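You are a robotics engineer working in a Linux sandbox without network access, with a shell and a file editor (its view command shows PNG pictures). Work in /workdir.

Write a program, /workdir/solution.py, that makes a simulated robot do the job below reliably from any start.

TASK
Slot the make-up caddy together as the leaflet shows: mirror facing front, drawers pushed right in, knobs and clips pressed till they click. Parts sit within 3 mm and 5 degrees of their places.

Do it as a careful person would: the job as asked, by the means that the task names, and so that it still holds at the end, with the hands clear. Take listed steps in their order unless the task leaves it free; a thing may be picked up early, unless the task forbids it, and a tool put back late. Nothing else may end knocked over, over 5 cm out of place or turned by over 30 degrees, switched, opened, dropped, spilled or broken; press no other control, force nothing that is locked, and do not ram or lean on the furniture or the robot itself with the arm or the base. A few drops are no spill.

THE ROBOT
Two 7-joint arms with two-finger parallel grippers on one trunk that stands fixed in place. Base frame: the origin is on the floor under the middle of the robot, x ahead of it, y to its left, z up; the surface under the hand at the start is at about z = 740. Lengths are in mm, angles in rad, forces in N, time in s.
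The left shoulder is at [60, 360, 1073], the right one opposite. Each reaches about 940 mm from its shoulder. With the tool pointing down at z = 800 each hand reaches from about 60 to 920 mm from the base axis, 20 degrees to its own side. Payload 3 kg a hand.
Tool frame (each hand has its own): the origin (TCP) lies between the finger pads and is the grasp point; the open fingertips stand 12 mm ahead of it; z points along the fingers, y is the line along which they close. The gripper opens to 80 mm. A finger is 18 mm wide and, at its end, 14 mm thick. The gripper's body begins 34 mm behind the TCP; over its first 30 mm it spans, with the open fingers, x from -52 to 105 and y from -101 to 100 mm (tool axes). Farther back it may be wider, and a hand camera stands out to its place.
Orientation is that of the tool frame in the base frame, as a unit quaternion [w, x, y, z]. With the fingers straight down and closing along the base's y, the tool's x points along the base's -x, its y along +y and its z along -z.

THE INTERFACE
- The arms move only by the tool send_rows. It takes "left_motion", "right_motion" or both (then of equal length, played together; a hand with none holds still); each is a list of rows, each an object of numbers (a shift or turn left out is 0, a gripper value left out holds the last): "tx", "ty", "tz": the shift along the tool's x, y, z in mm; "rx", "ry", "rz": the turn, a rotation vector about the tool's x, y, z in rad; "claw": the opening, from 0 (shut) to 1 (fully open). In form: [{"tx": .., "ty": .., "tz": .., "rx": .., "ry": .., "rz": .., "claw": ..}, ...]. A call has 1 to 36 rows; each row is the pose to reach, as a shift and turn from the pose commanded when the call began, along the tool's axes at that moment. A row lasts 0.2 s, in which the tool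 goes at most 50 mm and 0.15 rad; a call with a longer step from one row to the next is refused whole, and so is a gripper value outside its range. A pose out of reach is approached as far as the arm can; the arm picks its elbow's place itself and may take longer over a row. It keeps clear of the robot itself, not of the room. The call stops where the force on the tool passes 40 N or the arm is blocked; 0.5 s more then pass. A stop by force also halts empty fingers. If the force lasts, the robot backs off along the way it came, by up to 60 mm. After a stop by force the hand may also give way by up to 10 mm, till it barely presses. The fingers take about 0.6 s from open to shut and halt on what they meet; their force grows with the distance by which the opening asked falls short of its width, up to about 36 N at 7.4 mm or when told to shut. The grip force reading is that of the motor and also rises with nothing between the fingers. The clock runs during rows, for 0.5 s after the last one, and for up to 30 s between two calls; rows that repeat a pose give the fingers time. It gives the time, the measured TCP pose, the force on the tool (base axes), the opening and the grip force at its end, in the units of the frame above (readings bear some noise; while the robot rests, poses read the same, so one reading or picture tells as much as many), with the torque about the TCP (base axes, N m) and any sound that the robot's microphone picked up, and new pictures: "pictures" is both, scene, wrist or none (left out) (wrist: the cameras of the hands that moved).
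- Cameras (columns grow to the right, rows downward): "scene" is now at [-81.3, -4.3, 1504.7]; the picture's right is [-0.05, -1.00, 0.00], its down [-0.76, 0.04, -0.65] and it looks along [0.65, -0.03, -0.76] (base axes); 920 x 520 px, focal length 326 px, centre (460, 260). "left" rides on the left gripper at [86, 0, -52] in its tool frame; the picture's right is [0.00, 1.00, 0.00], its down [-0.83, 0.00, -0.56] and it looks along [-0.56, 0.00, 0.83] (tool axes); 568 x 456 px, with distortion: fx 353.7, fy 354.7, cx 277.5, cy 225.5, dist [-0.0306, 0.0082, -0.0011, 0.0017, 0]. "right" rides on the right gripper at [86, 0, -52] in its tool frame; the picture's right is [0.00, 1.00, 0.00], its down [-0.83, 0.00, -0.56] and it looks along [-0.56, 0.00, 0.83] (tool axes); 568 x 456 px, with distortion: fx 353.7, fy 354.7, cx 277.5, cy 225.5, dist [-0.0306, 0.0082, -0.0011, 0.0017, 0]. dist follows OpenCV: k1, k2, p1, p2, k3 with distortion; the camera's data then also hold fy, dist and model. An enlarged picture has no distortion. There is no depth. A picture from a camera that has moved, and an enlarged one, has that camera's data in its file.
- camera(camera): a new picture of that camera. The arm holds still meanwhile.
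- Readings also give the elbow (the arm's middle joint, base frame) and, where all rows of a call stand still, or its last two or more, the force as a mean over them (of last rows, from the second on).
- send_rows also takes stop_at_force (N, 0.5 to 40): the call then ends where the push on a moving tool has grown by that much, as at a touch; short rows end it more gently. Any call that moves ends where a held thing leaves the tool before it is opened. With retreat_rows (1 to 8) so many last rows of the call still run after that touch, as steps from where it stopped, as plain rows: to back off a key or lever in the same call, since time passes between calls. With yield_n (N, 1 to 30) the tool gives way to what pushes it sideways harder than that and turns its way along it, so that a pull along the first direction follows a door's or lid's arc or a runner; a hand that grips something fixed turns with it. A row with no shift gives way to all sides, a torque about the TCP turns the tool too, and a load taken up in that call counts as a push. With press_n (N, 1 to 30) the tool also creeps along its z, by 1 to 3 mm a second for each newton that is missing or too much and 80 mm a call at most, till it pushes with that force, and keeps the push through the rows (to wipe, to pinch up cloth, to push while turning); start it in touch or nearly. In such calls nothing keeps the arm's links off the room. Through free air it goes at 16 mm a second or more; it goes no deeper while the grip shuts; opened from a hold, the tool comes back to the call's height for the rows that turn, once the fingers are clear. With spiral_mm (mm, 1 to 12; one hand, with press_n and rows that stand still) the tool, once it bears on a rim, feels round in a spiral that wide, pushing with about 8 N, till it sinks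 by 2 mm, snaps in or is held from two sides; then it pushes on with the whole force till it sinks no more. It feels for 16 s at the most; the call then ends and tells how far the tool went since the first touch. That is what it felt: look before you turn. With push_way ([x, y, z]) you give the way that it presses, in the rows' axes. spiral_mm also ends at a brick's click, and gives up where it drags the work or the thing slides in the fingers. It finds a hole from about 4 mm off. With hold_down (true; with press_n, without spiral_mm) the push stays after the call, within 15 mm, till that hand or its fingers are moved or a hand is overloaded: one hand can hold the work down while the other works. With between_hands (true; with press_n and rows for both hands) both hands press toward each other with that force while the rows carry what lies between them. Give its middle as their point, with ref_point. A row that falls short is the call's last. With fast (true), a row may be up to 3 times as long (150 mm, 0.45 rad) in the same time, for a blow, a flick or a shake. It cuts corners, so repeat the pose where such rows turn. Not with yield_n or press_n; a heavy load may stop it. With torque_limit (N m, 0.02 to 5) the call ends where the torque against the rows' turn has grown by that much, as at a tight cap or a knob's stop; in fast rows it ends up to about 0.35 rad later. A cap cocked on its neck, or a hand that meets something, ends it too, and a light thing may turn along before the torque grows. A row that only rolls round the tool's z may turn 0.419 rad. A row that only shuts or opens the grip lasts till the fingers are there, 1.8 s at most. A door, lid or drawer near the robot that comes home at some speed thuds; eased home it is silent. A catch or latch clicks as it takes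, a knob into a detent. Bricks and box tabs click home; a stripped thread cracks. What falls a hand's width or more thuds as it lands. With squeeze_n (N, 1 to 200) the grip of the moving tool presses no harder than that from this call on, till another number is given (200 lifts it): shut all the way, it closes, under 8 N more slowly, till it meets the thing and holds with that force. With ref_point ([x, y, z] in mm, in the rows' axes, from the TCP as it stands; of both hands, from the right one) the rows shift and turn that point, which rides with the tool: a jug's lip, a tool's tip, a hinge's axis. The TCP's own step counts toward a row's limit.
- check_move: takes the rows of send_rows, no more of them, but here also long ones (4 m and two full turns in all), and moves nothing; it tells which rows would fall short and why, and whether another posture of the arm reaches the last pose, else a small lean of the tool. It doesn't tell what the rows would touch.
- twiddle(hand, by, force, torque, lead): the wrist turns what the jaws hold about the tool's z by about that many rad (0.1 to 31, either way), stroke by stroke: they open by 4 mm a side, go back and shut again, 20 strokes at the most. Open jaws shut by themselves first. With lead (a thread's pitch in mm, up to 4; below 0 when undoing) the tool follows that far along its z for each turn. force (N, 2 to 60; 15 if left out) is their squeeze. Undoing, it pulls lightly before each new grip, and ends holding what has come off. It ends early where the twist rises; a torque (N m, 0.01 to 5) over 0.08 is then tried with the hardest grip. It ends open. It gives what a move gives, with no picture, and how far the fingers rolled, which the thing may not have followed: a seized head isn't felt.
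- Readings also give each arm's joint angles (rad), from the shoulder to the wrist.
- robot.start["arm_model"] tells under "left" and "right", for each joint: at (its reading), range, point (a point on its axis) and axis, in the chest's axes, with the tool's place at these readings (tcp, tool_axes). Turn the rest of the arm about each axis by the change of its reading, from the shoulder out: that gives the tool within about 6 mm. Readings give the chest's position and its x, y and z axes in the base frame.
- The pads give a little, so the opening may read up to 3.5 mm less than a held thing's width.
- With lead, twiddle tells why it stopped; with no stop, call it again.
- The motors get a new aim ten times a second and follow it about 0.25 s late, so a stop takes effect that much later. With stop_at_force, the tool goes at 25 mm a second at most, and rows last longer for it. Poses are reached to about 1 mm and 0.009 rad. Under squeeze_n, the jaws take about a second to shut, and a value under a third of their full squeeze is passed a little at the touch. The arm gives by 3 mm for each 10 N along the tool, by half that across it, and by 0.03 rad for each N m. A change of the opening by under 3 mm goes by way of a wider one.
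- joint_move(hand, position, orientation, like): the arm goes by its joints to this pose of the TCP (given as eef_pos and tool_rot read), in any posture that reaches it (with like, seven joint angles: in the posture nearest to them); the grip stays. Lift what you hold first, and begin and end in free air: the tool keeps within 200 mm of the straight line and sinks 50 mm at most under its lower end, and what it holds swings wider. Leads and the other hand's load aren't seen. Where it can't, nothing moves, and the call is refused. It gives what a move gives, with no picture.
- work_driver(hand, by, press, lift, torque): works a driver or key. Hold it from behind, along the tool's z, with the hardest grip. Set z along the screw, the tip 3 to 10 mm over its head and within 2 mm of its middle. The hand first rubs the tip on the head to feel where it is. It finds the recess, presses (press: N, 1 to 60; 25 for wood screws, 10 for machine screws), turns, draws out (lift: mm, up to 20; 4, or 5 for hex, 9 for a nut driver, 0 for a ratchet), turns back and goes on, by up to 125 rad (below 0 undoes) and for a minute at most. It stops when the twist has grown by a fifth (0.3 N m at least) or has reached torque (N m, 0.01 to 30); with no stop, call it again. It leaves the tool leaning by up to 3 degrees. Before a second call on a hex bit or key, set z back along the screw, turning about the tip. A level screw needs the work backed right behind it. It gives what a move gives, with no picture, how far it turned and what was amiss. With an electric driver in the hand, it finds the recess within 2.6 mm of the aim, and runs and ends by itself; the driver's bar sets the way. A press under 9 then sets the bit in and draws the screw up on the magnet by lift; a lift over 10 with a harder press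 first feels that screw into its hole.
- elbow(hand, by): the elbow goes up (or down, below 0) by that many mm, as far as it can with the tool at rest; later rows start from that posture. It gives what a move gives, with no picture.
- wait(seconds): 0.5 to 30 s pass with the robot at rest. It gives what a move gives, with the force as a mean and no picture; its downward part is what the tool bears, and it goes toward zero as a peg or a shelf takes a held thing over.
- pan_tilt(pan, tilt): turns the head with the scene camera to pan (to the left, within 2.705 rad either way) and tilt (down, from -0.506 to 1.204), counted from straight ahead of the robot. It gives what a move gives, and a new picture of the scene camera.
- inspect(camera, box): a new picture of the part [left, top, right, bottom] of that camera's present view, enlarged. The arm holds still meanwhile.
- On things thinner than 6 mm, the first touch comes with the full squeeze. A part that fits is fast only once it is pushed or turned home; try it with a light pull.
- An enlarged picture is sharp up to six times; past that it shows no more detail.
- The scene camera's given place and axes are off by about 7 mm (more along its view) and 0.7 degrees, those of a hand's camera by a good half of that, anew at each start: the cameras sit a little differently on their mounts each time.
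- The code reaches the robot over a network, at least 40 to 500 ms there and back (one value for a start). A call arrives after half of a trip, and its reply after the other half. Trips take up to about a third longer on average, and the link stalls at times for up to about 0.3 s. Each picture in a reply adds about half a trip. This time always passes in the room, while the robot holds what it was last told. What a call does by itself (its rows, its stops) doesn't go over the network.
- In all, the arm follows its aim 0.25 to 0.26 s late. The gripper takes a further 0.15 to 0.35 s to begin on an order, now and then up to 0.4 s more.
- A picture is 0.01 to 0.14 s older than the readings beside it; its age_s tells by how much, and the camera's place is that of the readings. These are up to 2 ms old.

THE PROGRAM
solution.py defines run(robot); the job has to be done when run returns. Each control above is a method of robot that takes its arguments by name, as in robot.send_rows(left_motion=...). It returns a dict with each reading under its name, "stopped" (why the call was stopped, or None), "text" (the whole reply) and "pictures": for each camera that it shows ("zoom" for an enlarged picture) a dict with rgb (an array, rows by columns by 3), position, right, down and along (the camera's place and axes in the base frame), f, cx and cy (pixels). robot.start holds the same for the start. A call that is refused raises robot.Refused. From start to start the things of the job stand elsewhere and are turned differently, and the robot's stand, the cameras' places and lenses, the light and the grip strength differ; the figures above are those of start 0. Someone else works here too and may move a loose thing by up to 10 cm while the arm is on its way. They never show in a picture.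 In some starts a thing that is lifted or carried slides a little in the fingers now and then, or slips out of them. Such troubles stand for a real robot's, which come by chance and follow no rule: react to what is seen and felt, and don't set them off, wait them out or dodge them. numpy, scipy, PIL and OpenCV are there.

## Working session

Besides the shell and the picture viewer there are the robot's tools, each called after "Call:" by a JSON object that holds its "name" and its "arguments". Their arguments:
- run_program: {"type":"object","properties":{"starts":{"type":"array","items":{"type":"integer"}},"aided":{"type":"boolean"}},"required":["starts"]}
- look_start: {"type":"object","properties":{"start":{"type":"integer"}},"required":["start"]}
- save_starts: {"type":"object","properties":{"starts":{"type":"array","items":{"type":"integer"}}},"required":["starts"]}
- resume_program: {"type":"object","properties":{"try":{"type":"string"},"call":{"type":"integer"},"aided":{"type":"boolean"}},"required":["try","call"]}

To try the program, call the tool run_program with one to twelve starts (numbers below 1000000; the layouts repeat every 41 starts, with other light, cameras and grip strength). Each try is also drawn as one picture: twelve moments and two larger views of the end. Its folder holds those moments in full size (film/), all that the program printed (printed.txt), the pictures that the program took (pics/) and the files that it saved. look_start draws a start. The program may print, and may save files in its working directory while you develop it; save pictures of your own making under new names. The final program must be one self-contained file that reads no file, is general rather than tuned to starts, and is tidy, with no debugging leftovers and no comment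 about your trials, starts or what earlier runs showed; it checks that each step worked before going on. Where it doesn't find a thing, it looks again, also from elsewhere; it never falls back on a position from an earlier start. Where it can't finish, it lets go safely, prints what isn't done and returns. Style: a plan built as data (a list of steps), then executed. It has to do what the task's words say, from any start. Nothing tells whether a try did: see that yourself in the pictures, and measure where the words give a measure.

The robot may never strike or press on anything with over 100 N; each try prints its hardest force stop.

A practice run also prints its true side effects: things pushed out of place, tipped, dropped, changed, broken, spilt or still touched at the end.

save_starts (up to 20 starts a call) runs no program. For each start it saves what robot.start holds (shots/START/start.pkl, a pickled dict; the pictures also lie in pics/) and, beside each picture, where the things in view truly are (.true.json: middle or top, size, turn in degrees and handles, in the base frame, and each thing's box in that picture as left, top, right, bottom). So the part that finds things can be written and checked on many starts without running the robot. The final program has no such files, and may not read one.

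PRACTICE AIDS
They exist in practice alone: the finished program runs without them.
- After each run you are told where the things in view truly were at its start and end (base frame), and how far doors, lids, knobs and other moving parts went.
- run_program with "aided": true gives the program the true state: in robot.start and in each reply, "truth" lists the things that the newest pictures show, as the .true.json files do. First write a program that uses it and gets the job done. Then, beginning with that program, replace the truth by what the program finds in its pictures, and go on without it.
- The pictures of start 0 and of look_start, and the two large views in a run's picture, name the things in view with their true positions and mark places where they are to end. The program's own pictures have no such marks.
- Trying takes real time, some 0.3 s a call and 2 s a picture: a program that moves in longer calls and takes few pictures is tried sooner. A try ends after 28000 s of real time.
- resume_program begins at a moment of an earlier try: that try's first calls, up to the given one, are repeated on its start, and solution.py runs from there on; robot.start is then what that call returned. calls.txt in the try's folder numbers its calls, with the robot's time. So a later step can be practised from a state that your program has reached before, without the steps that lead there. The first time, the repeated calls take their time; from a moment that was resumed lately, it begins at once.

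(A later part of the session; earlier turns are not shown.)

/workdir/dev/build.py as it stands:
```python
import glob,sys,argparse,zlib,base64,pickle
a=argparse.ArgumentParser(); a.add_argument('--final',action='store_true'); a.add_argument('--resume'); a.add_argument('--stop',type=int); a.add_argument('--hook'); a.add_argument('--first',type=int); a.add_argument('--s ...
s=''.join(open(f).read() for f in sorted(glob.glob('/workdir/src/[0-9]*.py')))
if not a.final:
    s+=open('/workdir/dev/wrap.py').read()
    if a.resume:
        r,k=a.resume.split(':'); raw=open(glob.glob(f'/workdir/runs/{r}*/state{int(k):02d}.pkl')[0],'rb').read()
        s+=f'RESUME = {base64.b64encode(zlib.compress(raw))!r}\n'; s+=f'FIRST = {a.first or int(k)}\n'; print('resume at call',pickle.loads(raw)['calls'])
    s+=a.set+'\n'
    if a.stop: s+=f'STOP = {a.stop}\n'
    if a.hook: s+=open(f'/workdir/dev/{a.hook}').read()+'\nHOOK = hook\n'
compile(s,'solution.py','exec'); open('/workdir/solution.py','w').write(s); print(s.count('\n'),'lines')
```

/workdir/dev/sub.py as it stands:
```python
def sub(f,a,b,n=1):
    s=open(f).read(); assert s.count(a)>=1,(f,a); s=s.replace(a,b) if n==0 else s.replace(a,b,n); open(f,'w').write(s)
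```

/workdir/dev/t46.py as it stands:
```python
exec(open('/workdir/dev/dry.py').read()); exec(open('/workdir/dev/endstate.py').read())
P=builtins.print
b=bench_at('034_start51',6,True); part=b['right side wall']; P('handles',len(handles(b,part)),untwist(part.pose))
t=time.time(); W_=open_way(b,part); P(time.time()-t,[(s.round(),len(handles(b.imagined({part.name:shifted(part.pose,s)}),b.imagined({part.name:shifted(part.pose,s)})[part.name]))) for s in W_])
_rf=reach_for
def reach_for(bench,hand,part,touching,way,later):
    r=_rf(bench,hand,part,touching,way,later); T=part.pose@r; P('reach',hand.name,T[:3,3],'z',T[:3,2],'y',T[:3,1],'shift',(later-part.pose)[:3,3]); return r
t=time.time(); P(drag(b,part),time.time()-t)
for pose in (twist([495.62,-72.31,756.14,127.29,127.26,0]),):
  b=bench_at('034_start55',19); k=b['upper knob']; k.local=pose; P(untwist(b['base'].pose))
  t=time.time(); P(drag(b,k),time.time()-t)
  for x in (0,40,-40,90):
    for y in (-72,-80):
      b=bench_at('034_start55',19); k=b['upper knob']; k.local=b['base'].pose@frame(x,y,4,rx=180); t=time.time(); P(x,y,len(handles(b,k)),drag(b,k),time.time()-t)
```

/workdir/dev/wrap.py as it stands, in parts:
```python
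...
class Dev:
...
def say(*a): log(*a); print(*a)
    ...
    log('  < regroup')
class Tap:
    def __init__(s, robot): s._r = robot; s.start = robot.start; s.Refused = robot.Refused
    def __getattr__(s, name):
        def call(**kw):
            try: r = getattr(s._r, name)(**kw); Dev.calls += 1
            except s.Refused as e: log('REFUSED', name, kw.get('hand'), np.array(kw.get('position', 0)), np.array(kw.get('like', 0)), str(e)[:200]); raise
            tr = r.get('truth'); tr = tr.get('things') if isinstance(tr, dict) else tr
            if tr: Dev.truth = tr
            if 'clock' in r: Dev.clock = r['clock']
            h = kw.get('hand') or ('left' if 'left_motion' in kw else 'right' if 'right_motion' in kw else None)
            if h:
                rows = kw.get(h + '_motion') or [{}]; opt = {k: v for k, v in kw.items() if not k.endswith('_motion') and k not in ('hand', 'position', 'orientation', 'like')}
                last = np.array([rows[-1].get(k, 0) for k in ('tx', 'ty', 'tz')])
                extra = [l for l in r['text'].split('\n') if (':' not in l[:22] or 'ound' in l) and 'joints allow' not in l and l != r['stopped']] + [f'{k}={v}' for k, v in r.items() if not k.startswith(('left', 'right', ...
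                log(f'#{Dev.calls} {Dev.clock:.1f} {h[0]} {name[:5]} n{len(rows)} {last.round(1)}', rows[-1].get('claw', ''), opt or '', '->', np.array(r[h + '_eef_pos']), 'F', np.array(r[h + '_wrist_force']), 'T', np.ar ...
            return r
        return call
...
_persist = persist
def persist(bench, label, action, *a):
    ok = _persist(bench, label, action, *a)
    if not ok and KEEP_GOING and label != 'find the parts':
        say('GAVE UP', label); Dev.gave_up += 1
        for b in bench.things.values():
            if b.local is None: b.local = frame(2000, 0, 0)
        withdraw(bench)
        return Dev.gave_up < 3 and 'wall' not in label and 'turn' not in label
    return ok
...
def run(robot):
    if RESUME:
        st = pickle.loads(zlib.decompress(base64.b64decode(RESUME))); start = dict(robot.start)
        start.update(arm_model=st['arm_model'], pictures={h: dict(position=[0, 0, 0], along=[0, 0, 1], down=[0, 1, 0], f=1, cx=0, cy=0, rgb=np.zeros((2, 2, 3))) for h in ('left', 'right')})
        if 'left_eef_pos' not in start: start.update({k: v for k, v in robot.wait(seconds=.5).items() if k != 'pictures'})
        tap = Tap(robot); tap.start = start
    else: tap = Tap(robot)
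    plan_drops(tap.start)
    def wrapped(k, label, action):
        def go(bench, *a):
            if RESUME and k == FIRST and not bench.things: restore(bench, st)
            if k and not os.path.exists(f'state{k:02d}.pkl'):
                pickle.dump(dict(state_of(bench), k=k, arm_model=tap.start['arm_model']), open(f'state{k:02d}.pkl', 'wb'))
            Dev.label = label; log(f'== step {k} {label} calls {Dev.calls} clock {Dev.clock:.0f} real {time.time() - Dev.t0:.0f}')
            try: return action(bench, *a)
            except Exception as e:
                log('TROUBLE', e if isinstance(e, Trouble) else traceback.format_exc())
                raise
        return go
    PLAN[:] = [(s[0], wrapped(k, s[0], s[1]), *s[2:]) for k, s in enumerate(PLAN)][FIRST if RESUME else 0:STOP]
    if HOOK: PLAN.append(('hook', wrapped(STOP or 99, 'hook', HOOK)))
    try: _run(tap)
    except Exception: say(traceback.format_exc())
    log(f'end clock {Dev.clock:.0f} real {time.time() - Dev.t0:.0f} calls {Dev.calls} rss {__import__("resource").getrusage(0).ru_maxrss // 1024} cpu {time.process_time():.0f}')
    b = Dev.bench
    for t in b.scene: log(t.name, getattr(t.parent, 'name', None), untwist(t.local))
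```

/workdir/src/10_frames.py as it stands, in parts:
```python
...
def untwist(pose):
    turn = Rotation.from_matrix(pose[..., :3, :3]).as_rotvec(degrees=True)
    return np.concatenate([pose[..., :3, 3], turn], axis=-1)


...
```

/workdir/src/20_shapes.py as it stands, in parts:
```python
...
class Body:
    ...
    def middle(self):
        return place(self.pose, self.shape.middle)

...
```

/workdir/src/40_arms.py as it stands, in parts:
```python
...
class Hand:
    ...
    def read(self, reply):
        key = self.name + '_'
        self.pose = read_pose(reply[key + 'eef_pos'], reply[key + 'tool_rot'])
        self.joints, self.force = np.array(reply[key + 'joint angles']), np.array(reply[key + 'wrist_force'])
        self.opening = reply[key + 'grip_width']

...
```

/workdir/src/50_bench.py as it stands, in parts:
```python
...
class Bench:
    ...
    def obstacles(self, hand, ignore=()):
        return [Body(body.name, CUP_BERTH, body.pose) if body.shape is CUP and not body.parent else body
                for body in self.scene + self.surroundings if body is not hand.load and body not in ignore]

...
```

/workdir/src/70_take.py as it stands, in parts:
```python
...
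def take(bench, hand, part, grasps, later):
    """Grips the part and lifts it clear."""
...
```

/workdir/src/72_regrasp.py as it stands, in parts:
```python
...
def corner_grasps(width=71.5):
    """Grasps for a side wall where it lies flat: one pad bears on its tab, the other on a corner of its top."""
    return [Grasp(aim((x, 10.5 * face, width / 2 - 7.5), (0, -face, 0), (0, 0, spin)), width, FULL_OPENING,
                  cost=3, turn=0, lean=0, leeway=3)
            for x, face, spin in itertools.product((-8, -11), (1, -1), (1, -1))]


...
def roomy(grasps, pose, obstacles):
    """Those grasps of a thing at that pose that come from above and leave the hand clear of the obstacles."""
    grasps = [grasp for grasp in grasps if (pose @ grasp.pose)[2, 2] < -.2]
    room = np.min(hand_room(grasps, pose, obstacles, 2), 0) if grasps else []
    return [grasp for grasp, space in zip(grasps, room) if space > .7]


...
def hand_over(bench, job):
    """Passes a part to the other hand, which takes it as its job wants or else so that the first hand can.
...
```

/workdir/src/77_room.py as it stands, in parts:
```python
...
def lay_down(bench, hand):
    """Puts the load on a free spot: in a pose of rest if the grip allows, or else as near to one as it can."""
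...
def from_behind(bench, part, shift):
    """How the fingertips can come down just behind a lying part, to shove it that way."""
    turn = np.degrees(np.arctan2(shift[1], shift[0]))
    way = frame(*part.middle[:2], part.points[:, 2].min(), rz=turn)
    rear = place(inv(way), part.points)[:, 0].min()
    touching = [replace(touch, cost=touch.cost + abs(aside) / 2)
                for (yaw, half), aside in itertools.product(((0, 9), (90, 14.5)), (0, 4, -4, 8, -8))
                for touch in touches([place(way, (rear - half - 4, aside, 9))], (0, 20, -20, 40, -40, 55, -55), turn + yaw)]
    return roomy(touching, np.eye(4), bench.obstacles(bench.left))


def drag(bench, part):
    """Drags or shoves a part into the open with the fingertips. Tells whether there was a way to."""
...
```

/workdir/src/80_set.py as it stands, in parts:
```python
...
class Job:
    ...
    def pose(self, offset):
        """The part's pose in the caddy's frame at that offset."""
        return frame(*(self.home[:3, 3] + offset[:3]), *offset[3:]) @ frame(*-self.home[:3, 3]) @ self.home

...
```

```bash
cd /workdir; sed -i 's/(0, 20, -20, 40, -40, 55, -55), turn + yaw/(0, 20, -20, 35, -35, 47, -47), turn + yaw/' src/77_room.py; python dev/t46.py | tail -18; grep -n "^#99[0-9] \|^#100" runs/034_start55*/log.txt | cut -c1-90 | head -12; sed -n '990,997p' runs/034_start55/calls.txt | cut -c1-100
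```

```text
reach right [466.69 -82.68 761.86] z [ 0.19  0.71 -0.68] y [ 0.97 -0.26 -0.  ] shift [154.55 -41.41   0.  ]
True 2.155038356781006
reach right [512.01 -74.37 761.52] z [ 0.    0.73 -0.68] y [ 1. -0.  0.] shift [-160.    0.    0.]
0 -72 0 True 2.168712854385376
reach right [457.58 -83.23 761.51] z [ 0.19  0.71 -0.68] y [ 0.97 -0.26 -0.  ] shift [154.55 -41.41   0.  ]
0 -80 1 True 1.9169971942901611
reach right [501.01 -74.34 761.53] z [ 0.    0.73 -0.68] y [ 1. -0. -0.] shift [150.   0.   0.]
40 -72 0 True 2.003302574157715
reach right [557.36 -75.24 761.52] z [-0.37  0.63 -0.68] y [0.87 0.5  0.  ] shift [-125.57  -72.5     0.  ]
40 -80 1 True 1.8124043941497803
reach right [472.01 -74.4  761.51] z [ 0.    0.73 -0.68] y [ 1. -0.  0.] shift [-160.    0.   -0.]
-40 -72 0 True 1.7222142219543457
reach right [415.67 -75.3  761.5 ] z [ 0.37  0.63 -0.68] y [ 0.87 -0.5  -0.  ] shift [125.57 -72.5    0.  ]
-40 -80 1 True 2.3508996963500977
reach right [551.01 -74.31 761.54] z [ 0.    0.73 -0.68] y [ 1. -0. -0.] shift [100.  -0.   0.]
90 -72 0 True 1.9063653945922852
reach right [551.02 -82.31 761.53] z [ 0.    0.73 -0.68] y [ 1. -0. -0.] shift [100.   0.  -0.]
90 -80 1 True 1.7334856986999512
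102:#100 174.4 l joint n1 [0 0 0]   -> [677.7  12.3 906.7] F [ 1.4  0.3 -0.2] T [ 0.01 -0.
1217:#990 1797.7 r joint n1 [0 0 0]   -> [ 340.3 -389.7 1214.9] F [ 1.7 -0.3 -0.5] T [ 0.0
1218:#991 1799.3 r send_ n5 [ 0.  0. 75.]   -> [ 340.3 -389.5 1140. ] F [ 0.4 -0.1 -0.6] T
1219:#992 1801.1 l joint n1 [0 0 0]   -> [ 441.4  208.  1081.5] F [-0.1 -0.2  0. ] T [-0.0
1220:#993 1802.7 l joint n1 [0 0 0]   -> [398.5 -29.7 959.3] F [0.1 0.2 0.2] T [ 0.01 -0.0
1242:#995 1826.3 l joint n1 [0 0 0]   -> [ 442.9  212.1 1081.3] F [ 0.5  0.2 -0.3] T [0.02
1243:#996 1827.9 l joint n1 [0 0 0]   -> [ 339.5  389.8 1139.4] F [-0.8 -0.4  0.3] T [ 0.0
1244:#997 1830.0 r joint n1 [0 0 0]   -> [ 476.1 -242.2 1034.4] F [-0.1 -0.4  0. ] T [ 0.0
1245:#998 1831.8 r joint n1 [0 0 0]   -> [ 512.7 -102.7  818.1] F [ 0.2  0.3 -0.2] T [0.  
1246:#999 1833.4 r send_ n1 [0 0 0] 0.0  -> [ 512.6 -102.8  818.2] F [-0.6 -0.2  0.6] T [-
1247:#1000 1835.0 r send_ n5 [ 0.  0. 40.]   -> [499.6 -80.9 787. ] F [ 0.  -0.2  0.4] T [
1248:#1001 1839.6 r send_ n19 [-10.9   0.   13. ]  {'stop_at_force': 2} -> [500.  -80.  77
990 1797.7 s joint_move
991 1799.3 s send_rows
992 1801.1 s joint_move
993 1802.7 s joint_move
994 1802.8 s inspect
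995 1826.3 s joint_move
996 1827.9 s joint_move
997 1830.0 s joint_move
```

```bash
cd /workdir; python - <<'E'
exec(open('dev/sub.py').read())
sub('dev/wrap.py',"        def call(**kw):\n","        def call(**kw):\n            if Dev.clock - Dev.began > CAP: raise Capped()\n")
sub('dev/wrap.py',"class Tap:","class Capped(BaseException): pass\nCAP = 1500; Dev.began = 1e9\nclass Tap:")
sub('dev/wrap.py',"    ok = _persist(bench, label, action, *a)\n","    Dev.began = Dev.clock or 1e9\n    ok = _persist(bench, label, action, *a)\n")
sub('dev/wrap.py',"    except Exception: say(traceback.format_exc())\n","    except Exception: say(traceback.format_exc())\n    except Capped: say('CAPPED at', Dev.label)\n")
sub('dev/wrap.py',"            if 'clock' in r: Dev.clock = r['clock']\n","            if 'clock' in r: Dev.clock = r['clock']; Dev.began = min(Dev.began, Dev.clock)\n")
E
python dev/build.py --resume 034_start55:19 --first 20 --stop 21 --set "CAP = 700"
```

```text
resume at call 964
2980 lines
```

Call:
{"name": "resume_program", "arguments": {"try": "034_start55", "call": 964, "aided": true}}

```text
start 55: the program ran to its end; ended at 2429 s after 336 calls; force stops 2, the hardest at 42 N; side effects: none; picture: runs/035_start55/film.png
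truly, at the start (base frame, mm): caddy base middle [496.0, -61.0, 746.0], turned -126.0 degrees; sloping side wall middle [578.0, 238.0, 792.0], turned -90.0 degrees; left post wall middle [578.0, 152.0, 830.0], turned -90.0 degrees; sloping side wall middle [578.0, 196.0, 792.0], turned -90.0 degrees; right post wall middle [578.0, 115.0, 830.0], turned -90.0 degrees; pocket front middle [701.0, 240.0, 772.0], turned 90.0 degrees; pocket divider middle [746.0, 240.0, 782.0], turned 90.0 degrees; pocket front middle [701.0, 144.0, 772.0], turned -90.0 degrees; pocket divider middle [746.0, 144.0, 782.0], turned -90.0 degrees; arched mirror middle [790.0, 192.0, 783.0], turned -90.0 degrees; long back board middle [793.0, -75.0, 788.0], turned -90.0 degrees; drawer shelf middle [734.0, -303.0, 754.0], turned -90.0 degrees; window board middle [724.0, -427.0, 758.0], turned -90.0 degrees; small drawer middle [475.0, -290.0, 759.0], turned -85.0 degrees; small drawer middle [477.0, -434.0, 759.0], turned -106.0 degrees; brush cup middle [341.0, 243.0, 790.0], turned 98.0 degrees
truly, at the end (base frame, mm): caddy base middle [482.0, 9.0, 746.0], turned 4.0 degrees; sloping side wall middle [369.0, 1.0, 790.0], turned 4.0 degrees; left post wall middle [436.0, 5.0, 828.0], turned 4.0 degrees; sloping side wall middle [596.0, 16.0, 790.0], turned 4.0 degrees; right post wall middle [528.0, 11.0, 828.0], turned 4.0 degrees; pocket front middle [398.0, -43.0, 770.0], turned -176.0 degrees; pocket divider middle [395.0, 3.0, 780.0], turned -176.0 degrees; pocket front middle [577.0, -32.0, 788.0], turned 4.0 degrees; pocket divider middle [570.0, 15.0, 780.0], turned 4.0 degrees; arched mirror middle [790.0, 192.0, 783.0], turned -90.0 degrees; long back board middle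 [479.0, 55.0, 794.0], turned 4.0 degrees; drawer shelf middle [483.0, 5.0, 798.0], turned 4.0 degrees; window board middle [483.0, 2.0, 843.0], turned 4.0 degrees; small drawer middle [472.0, -179.0, 759.0], turned 22.0 degrees; small drawer middle [571.0, -447.0, 759.0], turned -113.0 degrees; brush cup middle [341.0, 243.0, 790.0], turned 98.0 degrees
upper knob: there is no room to grip the upper knob.
upper knob: the upper knob is not seen in the hand.
upper knob: the upper knob does not go in.
upper knob: the upper knob is not held as it has to be.
upper knob: the upper knob does not go in.
upper knob: the upper knob is not held as it has to be.
CAPPED at upper knob
```

```bash
cd /workdir; head -90 runs/035_start55/log.txt | grep -v "send_ n1 .*w [2-8][0-9]\.\|joint n1.*w [0-9.]* *$" | sed "s/ T \[[^]]*\]//; s/  */ /g" | cut -c1-160
```

```text
== step 20 upper knob calls 964 clock 0 real 994
 > make_room upper knob
 grasp 0.5s -inf right upper knob None
 > set_aside upper knob upper knob
 grasp 0.2s -inf right upper knob None
 grasp 2.5s -2.4 right upper knob [-0. 0. -0.29] z [ 0.25 -0.07 0.97] x [-0.93 0.26 0.26] turn 0 lean 0
#967 1732.7 r send_ n6 [ 68.3 -0.5 -49.1] -> [ 486.2 -125.3 899.3] F [ 0.3 -0.8 0.8] w 80.2 
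#970 1739.4 r send_ n5 [19.7 0. 73.4] -> [ 503.1 -118.6 823.4] F [-0.5 0.7 0.3] w 80.2 
 f001 0.3s | upper knob [-0.48 0.93 0.01 -0. -0. -0.01] sup 0.08 n 105
 f002 1.6s seek upper knob views 1 r 200 q 0.68 [ 466.51 -152.13 756.14 -113.99 -139.31 0.05]
 f003 3.6s seek upper knob views 3 r 27 q 0.73 [ 463.31 -154.1 747.79 92.82 43.69 87.26]
 grasp 3.8s -inf right upper knob None
TROUBLE there is no room to grip the upper knob
 > regroup
#987 1776.2 r send_ n8 [ 0.1 0.1 -30.2] {'stop_at_force': 8} -> [ 504.4 -127.2 923.9] F [-0.9 -0.2 -0.9] w 79.9 
 < regroup
== step 20 upper knob calls 989 clock 1782 real 1056
 > make_room upper knob
 grasp 1.2s -inf right upper knob None
 > set_aside upper knob upper knob
 grasp 0.3s -inf right upper knob None
 grasp 0.3s -inf right upper knob None
 grasp 0.3s -inf right upper knob None
 grasp 0.4s -inf right upper knob None
 grasp 0.4s -inf right upper knob None
 grasp 0.4s -inf right upper knob None
 grasp 0.3s -inf right upper knob None
 grasp 0.3s -inf right upper knob None
 grasp 0.3s -inf right upper knob None
 grasp 0.3s -inf right upper knob None
 grasp 0.4s -inf right upper knob None
 grasp 0.4s -inf right upper knob None
 grasp 0.3s -inf right upper knob None
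 grasp 0.3s -inf right upper knob None
 grasp 0.3s -inf right upper knob None
 grasp 0.3s -inf right upper knob None
 grasp 0.3s -inf right upper knob None
 grasp 0.4s -inf right upper knob None
 grasp 0.4s -inf right upper knob None
 grasp 0.4s -inf right upper knob None
 grasp 0.3s -inf right upper knob None
 grasp 0.4s -inf right upper knob None
 grasp 0.2s -inf right upper knob None
 grasp 0.3s -inf right upper knob None
 grasp 0.3s -inf right upper knob None
 grasp 0.4s -inf right upper knob None
 grasp 0.4s -inf right upper knob None
 grasp 0.4s -inf right upper knob None
 grasp 0.4s -inf right upper knob None
 grasp 0.4s -inf right upper knob None
 grasp 0.7s -inf right upper knob None
 grasp 0.1s -inf right upper knob None
 grasp 1.1s -inf right upper knob None
 grasp 0.6s -inf right upper knob None
 grasp 1.0s -inf right upper knob None
 grasp 0.1s -inf right upper knob None
 grasp 0.1s -inf right upper knob None
 grasp 0.1s -inf right upper knob None
 grasp 0.1s -inf right upper knob None
 grasp 0.2s -inf right upper knob None
 grasp 0.1s -inf right upper knob None
 grasp 0.2s -inf right upper knob None
 grasp 0.2s -inf right upper knob None
 grasp 0.1s -inf right upper knob None
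 grasp 0.1s -inf right upper knob None
 grasp 0.1s -inf right upper knob None
 grasp 0.1s -inf right upper knob None
 grasp 0.1s -inf right upper knob None
 grasp 0.1s -inf right upper knob None
 grasp 0.1s -inf right upper knob None
 grasp 0.1s -inf right upper knob None
 grasp 0.4s -inf right upper knob None
 grasp 0.1s -inf right upper knob None
```

View /workdir/runs/035_start55/film.png

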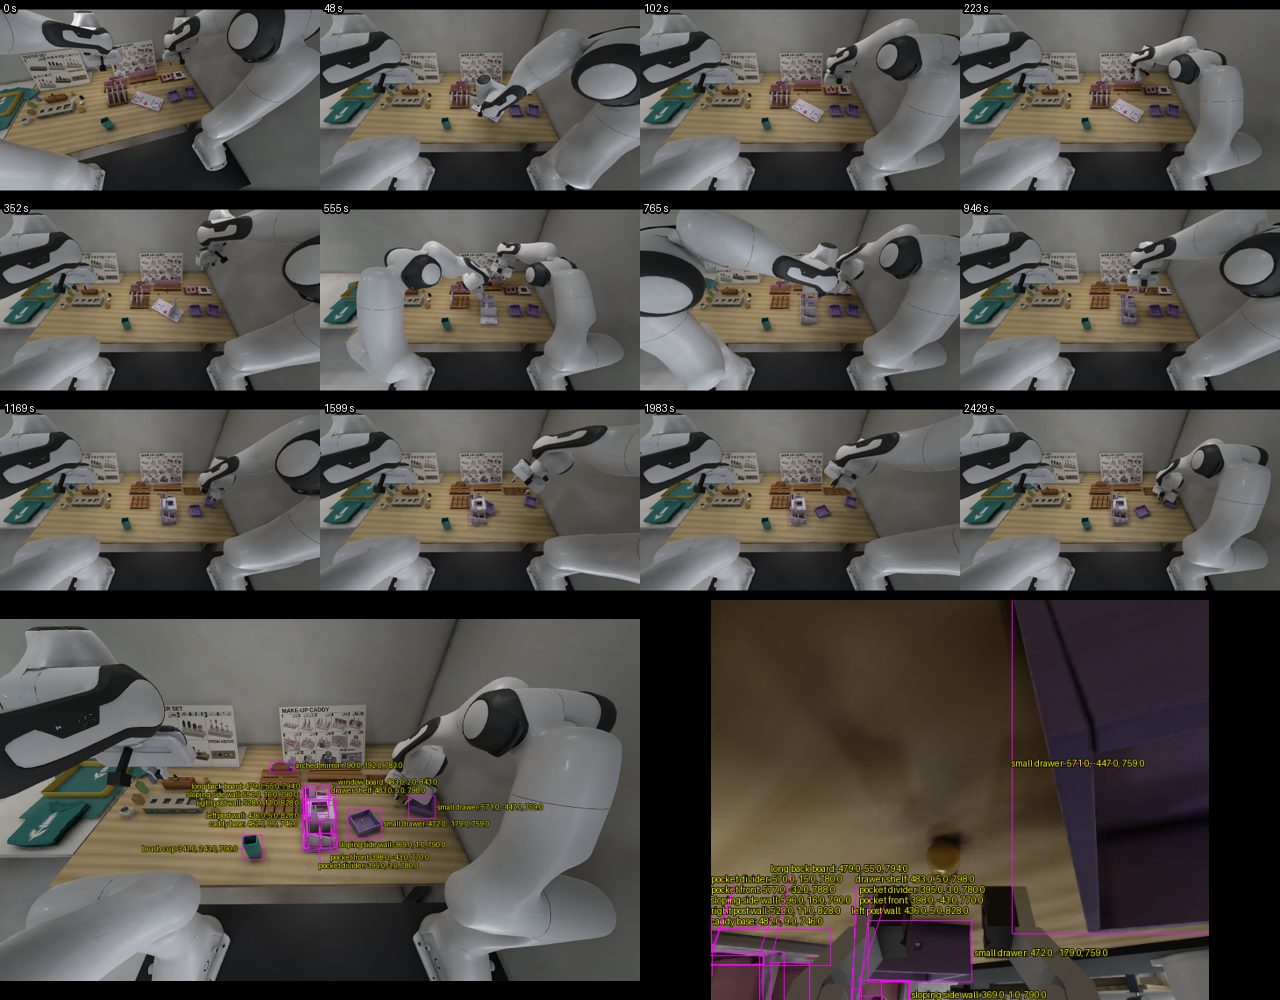

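```bash
cd /workdir; cat > dev/h_shove.py <<'E'
def hook(bench):
    if getattr(Dev, 'hooked', 0): return
    Dev.hooked = 1
    for name in ('lower knob', 'upper knob', 'left clip'):
        t = bench[name]
        if t.middle[2] < 756:
            a = t.middle; z = t.pose[2, 2]; r = drag(bench, t); say('drag', name, a.round(), round(z, 1), '->', t.middle.round(), round(t.pose[2, 2], 1), r)
    part = bench['right side wall']; job = bench.jobs[part.name]
    take(bench, bench.left, part, job.grasps, [part.pose]); lay_down(bench, bench.left); say('laid', untwist(part.pose))
    gs = roomy(corner_grasps(), part.pose, bench.obstacles(bench.left, [part])); say(len(gs), 'corner grasps')
    take(bench, bench.left, part, gs, [part.pose]); say('holding', bench.left.opening)
    say('hand over', hand_over(bench, job), part.parent.opening)
E
python dev/build.py --stop 1 --hook h_shove.py --set "CAP = 600"
```

```text
2992 lines
```

Call:
{"name": "run_program", "arguments": {"starts": [42,43,45,46], "aided": true}}

```text
start 42: the program ran to its end; ended at 477 s after 248 calls; force stops 0; side effects: none; picture: runs/036_start42/film.png
truly, at the start (base frame, mm): caddy base middle [540.0, -63.0, 746.0], turned -40.0 degrees; sloping side wall middle [628.0, 238.0, 792.0], turned -90.0 degrees; left post wall middle [628.0, 152.0, 830.0], turned -90.0 degrees; sloping side wall middle [628.0, 196.0, 792.0], turned -90.0 degrees; right post wall middle [628.0, 115.0, 830.0], turned -90.0 degrees; pocket front middle [751.0, 240.0, 772.0], turned 90.0 degrees; pocket divider middle [796.0, 240.0, 782.0], turned 90.0 degrees; pocket front middle [751.0, 144.0, 772.0], turned -90.0 degrees; pocket divider middle [796.0, 144.0, 782.0], turned -90.0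 degrees; arched mirror middle [840.0, 192.0, 783.0], turned -90.0 degrees; long back board middle [843.0, -75.0, 788.0], turned -90.0 degrees; drawer shelf middle [776.0, -290.0, 758.0], turned -90.0 degrees; window board middle [776.0, -413.0, 758.0], turned -89.0 degrees; small drawer middle [539.0, -279.0, 759.0], turned -57.0 degrees; small drawer middle [557.0, -438.0, 759.0], turned -63.0 degrees; brush cup middle [611.0, 321.0, 790.0], turned 132.0 degrees
truly, at the end (base frame, mm): caddy base middle [540.0, -63.0, 746.0], turned -40.0 degrees; sloping side wall middle [628.0, 238.0, 792.0], turned -90.0 degrees; left post wall middle [628.0, 152.0, 830.0], turned -90.0 degrees; sloping side wall middle [650.0, -251.0, 742.0], turned 107.0 degrees; right post wall middle [628.0, 115.0, 830.0], turned -90.0 degrees; pocket front middle [751.0, 240.0, 772.0], turned 90.0 degrees; pocket divider middle [796.0, 240.0, 782.0], turned 90.0 degrees; pocket front middle [751.0, 144.0, 772.0], turned -90.0 degrees; pocket divider middle [796.0, 144.0, 782.0], turned -90.0 degrees; arched mirror middle [840.0, 192.0, 783.0], turned -90.0 degrees; long back board middle [843.0, -75.0, 788.0], turned -90.0 degrees; drawer shelf middle [776.0, -290.0, 758.0], turned -90.0 degrees; window board middle [776.0, -413.0, 758.0], turned -89.0 degrees; small drawer middle [539.0, -279.0, 759.0], turned -57.0 degrees; small drawer middle [557.0, -438.0, 759.0], turned -63.0 degrees; brush cup middle [611.0, 321.0, 790.0], turned 132.0 degrees
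drag left clip [ 748. -162.  746.] 1.0 -> [ 736. -167.  746.] 1.0 True
laid [443.16 397.07 743.14  88.76  17.46  17.47]
4 corner grasps
holding 70.3
hand over True 4.7
The caddy is assembled.

start 43: the program ran to its end; ended at 538 s after 241 calls; force stops 0; side effects: none; picture: runs/036_start43/film.png
truly, at the start (base frame, mm): caddy base middle [510.0, -38.0, 746.0], turned -4.0 degrees; sloping side wall middle [578.0, 188.0, 792.0], turned -90.0 degrees; left post wall middle [578.0, 102.0, 830.0], turned -90.0 degrees; sloping side wall middle [578.0, 146.0, 792.0], turned -90.0 degrees; right post wall middle [578.0, 65.0, 830.0], turned -90.0 degrees; pocket front middle [701.0, 190.0, 772.0], turned 90.0 degrees; pocket divider middle [746.0, 190.0, 782.0], turned 90.0 degrees; pocket front middle [701.0, 94.0, 772.0], turned -90.0 degrees; pocket divider middle [746.0, 94.0, 782.0], turned -90.0 degrees; arched mirror middle [790.0, 142.0, 783.0], turned -90.0 degrees; long back board middle [793.0, -125.0, 788.0], turned -90.0 degrees; drawer shelf middle [734.0, -332.0, 758.0], turned -91.0 degrees; window board middle [724.0, -477.0, 758.0], turned -90.0 degrees; small drawer middle [534.0, -298.0, 759.0], turned -115.0 degrees; small drawer middle [541.0, -477.0, 759.0], turned -108.0 degrees; brush cup middle [503.0, 297.0, 790.0], turned -15.0 degrees
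truly, at the end (base frame, mm): caddy base middle [510.0, -38.0, 746.0], turned -4.0 degrees; sloping side wall middle [578.0, 188.0, 792.0], turned -90.0 degrees; left post wall middle [578.0, 102.0, 830.0], turned -90.0 degrees; sloping side wall middle [391.0, 137.0, 742.0], turned -17.0 degrees; right post wall middle [578.0, 65.0, 830.0], turned -90.0 degrees; pocket front middle [701.0, 190.0, 772.0], turned 90.0 degrees; pocket divider middle [746.0, 190.0, 782.0], turned 90.0 degrees; pocket front middle [701.0, 94.0, 772.0], turned -90.0 degrees; pocket divider middle [746.0, 94.0, 782.0], turned -90.0 degrees; arched mirror middle [790.0, 142.0, 783.0], turned -90.0 degrees; long back board middle [793.0, -125.0, 788.0], turned -90.0 degrees; drawer shelf middle [734.0, -332.0, 758.0], turned -91.0 degrees; window board middle [724.0, -477.0, 758.0], turned -90.0 degrees; small drawer middle [534.0, -298.0, 759.0], turned -115.0 degrees; small drawer middle [541.0, -477.0, 759.0], turned -108.0 degrees; brush cup middle [503.0, 297.0, 790.0], turned -15.0 degrees
drag lower knob [ 676. -199.  747.] 0.0 -> [ 662. -182.  747.] 0.0 True
drag left clip [694. -14. 746.] 1.0 -> [685. -33. 746.] 1.0 True
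laid [411.52 165.62 742.38  88.52 -19.1  -19.09]
4 corner grasps
holding 70.5
hook: the right side wall slipped out of the fingers.
The caddy is assembled.

start 45: the program ran to its end; ended at 381 s after 192 calls; force stops 0; side effects: none; picture: runs/036_start45/film.png
truly, at the start (base frame, mm): caddy base middle [503.0, -160.0, 746.0], turned 8.0 degrees; sloping side wall middle [578.0, 138.0, 792.0], turned -90.0 degrees; left post wall middle [578.0, 51.0, 830.0], turned -90.0 degrees; sloping side wall middle [578.0, 96.0, 792.0], turned -90.0 degrees; right post wall middle [578.0, 15.0, 830.0], turned -90.0 degrees; pocket front middle [701.0, 140.0, 772.0], turned 90.0 degrees; pocket divider middle [746.0, 140.0, 782.0], turned 90.0 degrees; pocket front middle [701.0, 44.0, 772.0], turned -90.0 degrees; pocket divider middle [746.0, 44.0, 782.0], turned -90.0 degrees; arched mirror middle [790.0, 92.0, 783.0], turned -90.0 degrees; long back board middle [793.0, -175.0, 788.0], turned -90.0 degrees; drawer shelf middle [726.0, -390.0, 758.0], turned -90.0 degrees; window board middle [724.0, -527.0, 758.0], turned -90.0 degrees; small drawer middle [503.0, -394.0, 759.0], turned -87.0 degrees; small drawer middle [573.0, -505.0, 759.0], turned -85.0 degrees; brush cup middle [462.0, 235.0, 790.0], turned 112.0 degrees
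truly, at the end (base frame, mm): caddy base middle [503.0, -160.0, 746.0], turned 8.0 degrees; sloping side wall middle [578.0, 138.0, 792.0], turned -90.0 degrees; left post wall middle [578.0, 51.0, 830.0], turned -90.0 degrees; sloping side wall middle [656.0, 270.0, 742.0], turned 86.0 degrees; right post wall middle [578.0, 15.0, 830.0], turned -90.0 degrees; pocket front middle [701.0, 140.0, 772.0], turned 90.0 degrees; pocket divider middle [746.0, 140.0, 782.0], turned 90.0 degrees; pocket front middle [701.0, 44.0, 772.0], turned -90.0 degrees; pocket divider middle [746.0, 44.0, 782.0], turned -90.0 degrees; arched mirror middle [790.0, 92.0, 783.0], turned -90.0 degrees; long back board middle [793.0, -175.0, 788.0], turned -90.0 degrees; drawer shelf middle [726.0, -390.0, 758.0], turned -90.0 degrees; window board middle [724.0, -527.0, 758.0], turned -90.0 degrees; small drawer middle [503.0, -394.0, 759.0], turned -87.0 degrees; small drawer middle [573.0, -505.0, 759.0], turned -85.0 degrees; brush cup middle [462.0, 235.0, 790.0], turned 112.0 degrees
drag left clip [ 689. -185.  746.] 1.0 -> [ 681. -239.  746.] 1.0 True
laid [672.92 304.24 742.45  88.24 -21.04 -21.09]
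0 corner grasps
hook: there is no room to grip the right side wall.
The caddy is assembled.

start 46: the program ran to its end; ended at 458 s after 230 calls; force stops 0; side effects: none; picture: runs/036_start46/film.png
truly, at the start (base frame, mm): caddy base middle [504.0, -124.0, 746.0], turned -47.0 degrees; sloping side wall middle [578.0, 188.0, 792.0], turned -90.0 degrees; left post wall middle [578.0, 102.0, 830.0], turned -90.0 degrees; sloping side wall middle [578.0, 146.0, 792.0], turned -90.0 degrees; right post wall middle [578.0, 65.0, 830.0], turned -90.0 degrees; pocket front middle [701.0, 190.0, 772.0], turned 90.0 degrees; pocket divider middle [746.0, 190.0, 782.0], turned 90.0 degrees; pocket front middle [701.0, 94.0, 772.0], turned -90.0 degrees; pocket divider middle [746.0, 94.0, 782.0], turned -90.0 degrees; arched mirror middle [790.0, 142.0, 783.0], turned -90.0 degrees; long back board middle [793.0, -125.0, 788.0], turned -90.0 degrees; drawer shelf middle [726.0, -340.0, 758.0], turned -90.0 degrees; window board middle [724.0, -477.0, 758.0], turned -90.0 degrees; small drawer middle [450.0, -343.0, 759.0], turned -73.0 degrees; small drawer middle [591.0, -360.0, 759.0], turned -100.0 degrees; brush cup middle [774.0, 262.0, 790.0], turned 0.0 degrees
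truly, at the end (base frame, mm): caddy base middle [504.0, -124.0, 746.0], turned -47.0 degrees; sloping side wall middle [578.0, 188.0, 792.0], turned -90.0 degrees; left post wall middle [578.0, 102.0, 830.0], turned -90.0 degrees; sloping side wall middle [659.0, -213.0, 747.0], turned 121.0 degrees; right post wall middle [578.0, 65.0, 830.0], turned -90.0 degrees; pocket front middle [701.0, 190.0, 772.0], turned 90.0 degrees; pocket divider middle [746.0, 190.0, 782.0], turned 90.0 degrees; pocket front middle [701.0, 94.0, 772.0], turned -90.0 degrees; pocket divider middle [746.0, 94.0, 782.0], turned -90.0 degrees; arched mirror middle [790.0, 142.0, 783.0], turned -90.0 degrees; long back board middle [793.0, -125.0, 788.0], turned -90.0 degrees; drawer shelf middle [726.0, -340.0, 758.0], turned -90.0 degrees; window board middle [724.0, -477.0, 758.0], turned -90.0 degrees; small drawer middle [450.0, -343.0, 759.0], turned -73.0 degrees; small drawer middle [591.0, -360.0, 759.0], turned -100.0 degrees; brush cup middle [774.0, 262.0, 790.0], turned 0.0 degrees
drag left clip [ 702. -109.  747.] 1.0 -> [ 702. -110.  747.] 1.0 True
laid [385.24 336.77 743.35  88.92  16.21  16.17]
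4 corner grasps
holding 70.2
hand over True 4.1
The caddy is assembled.
```

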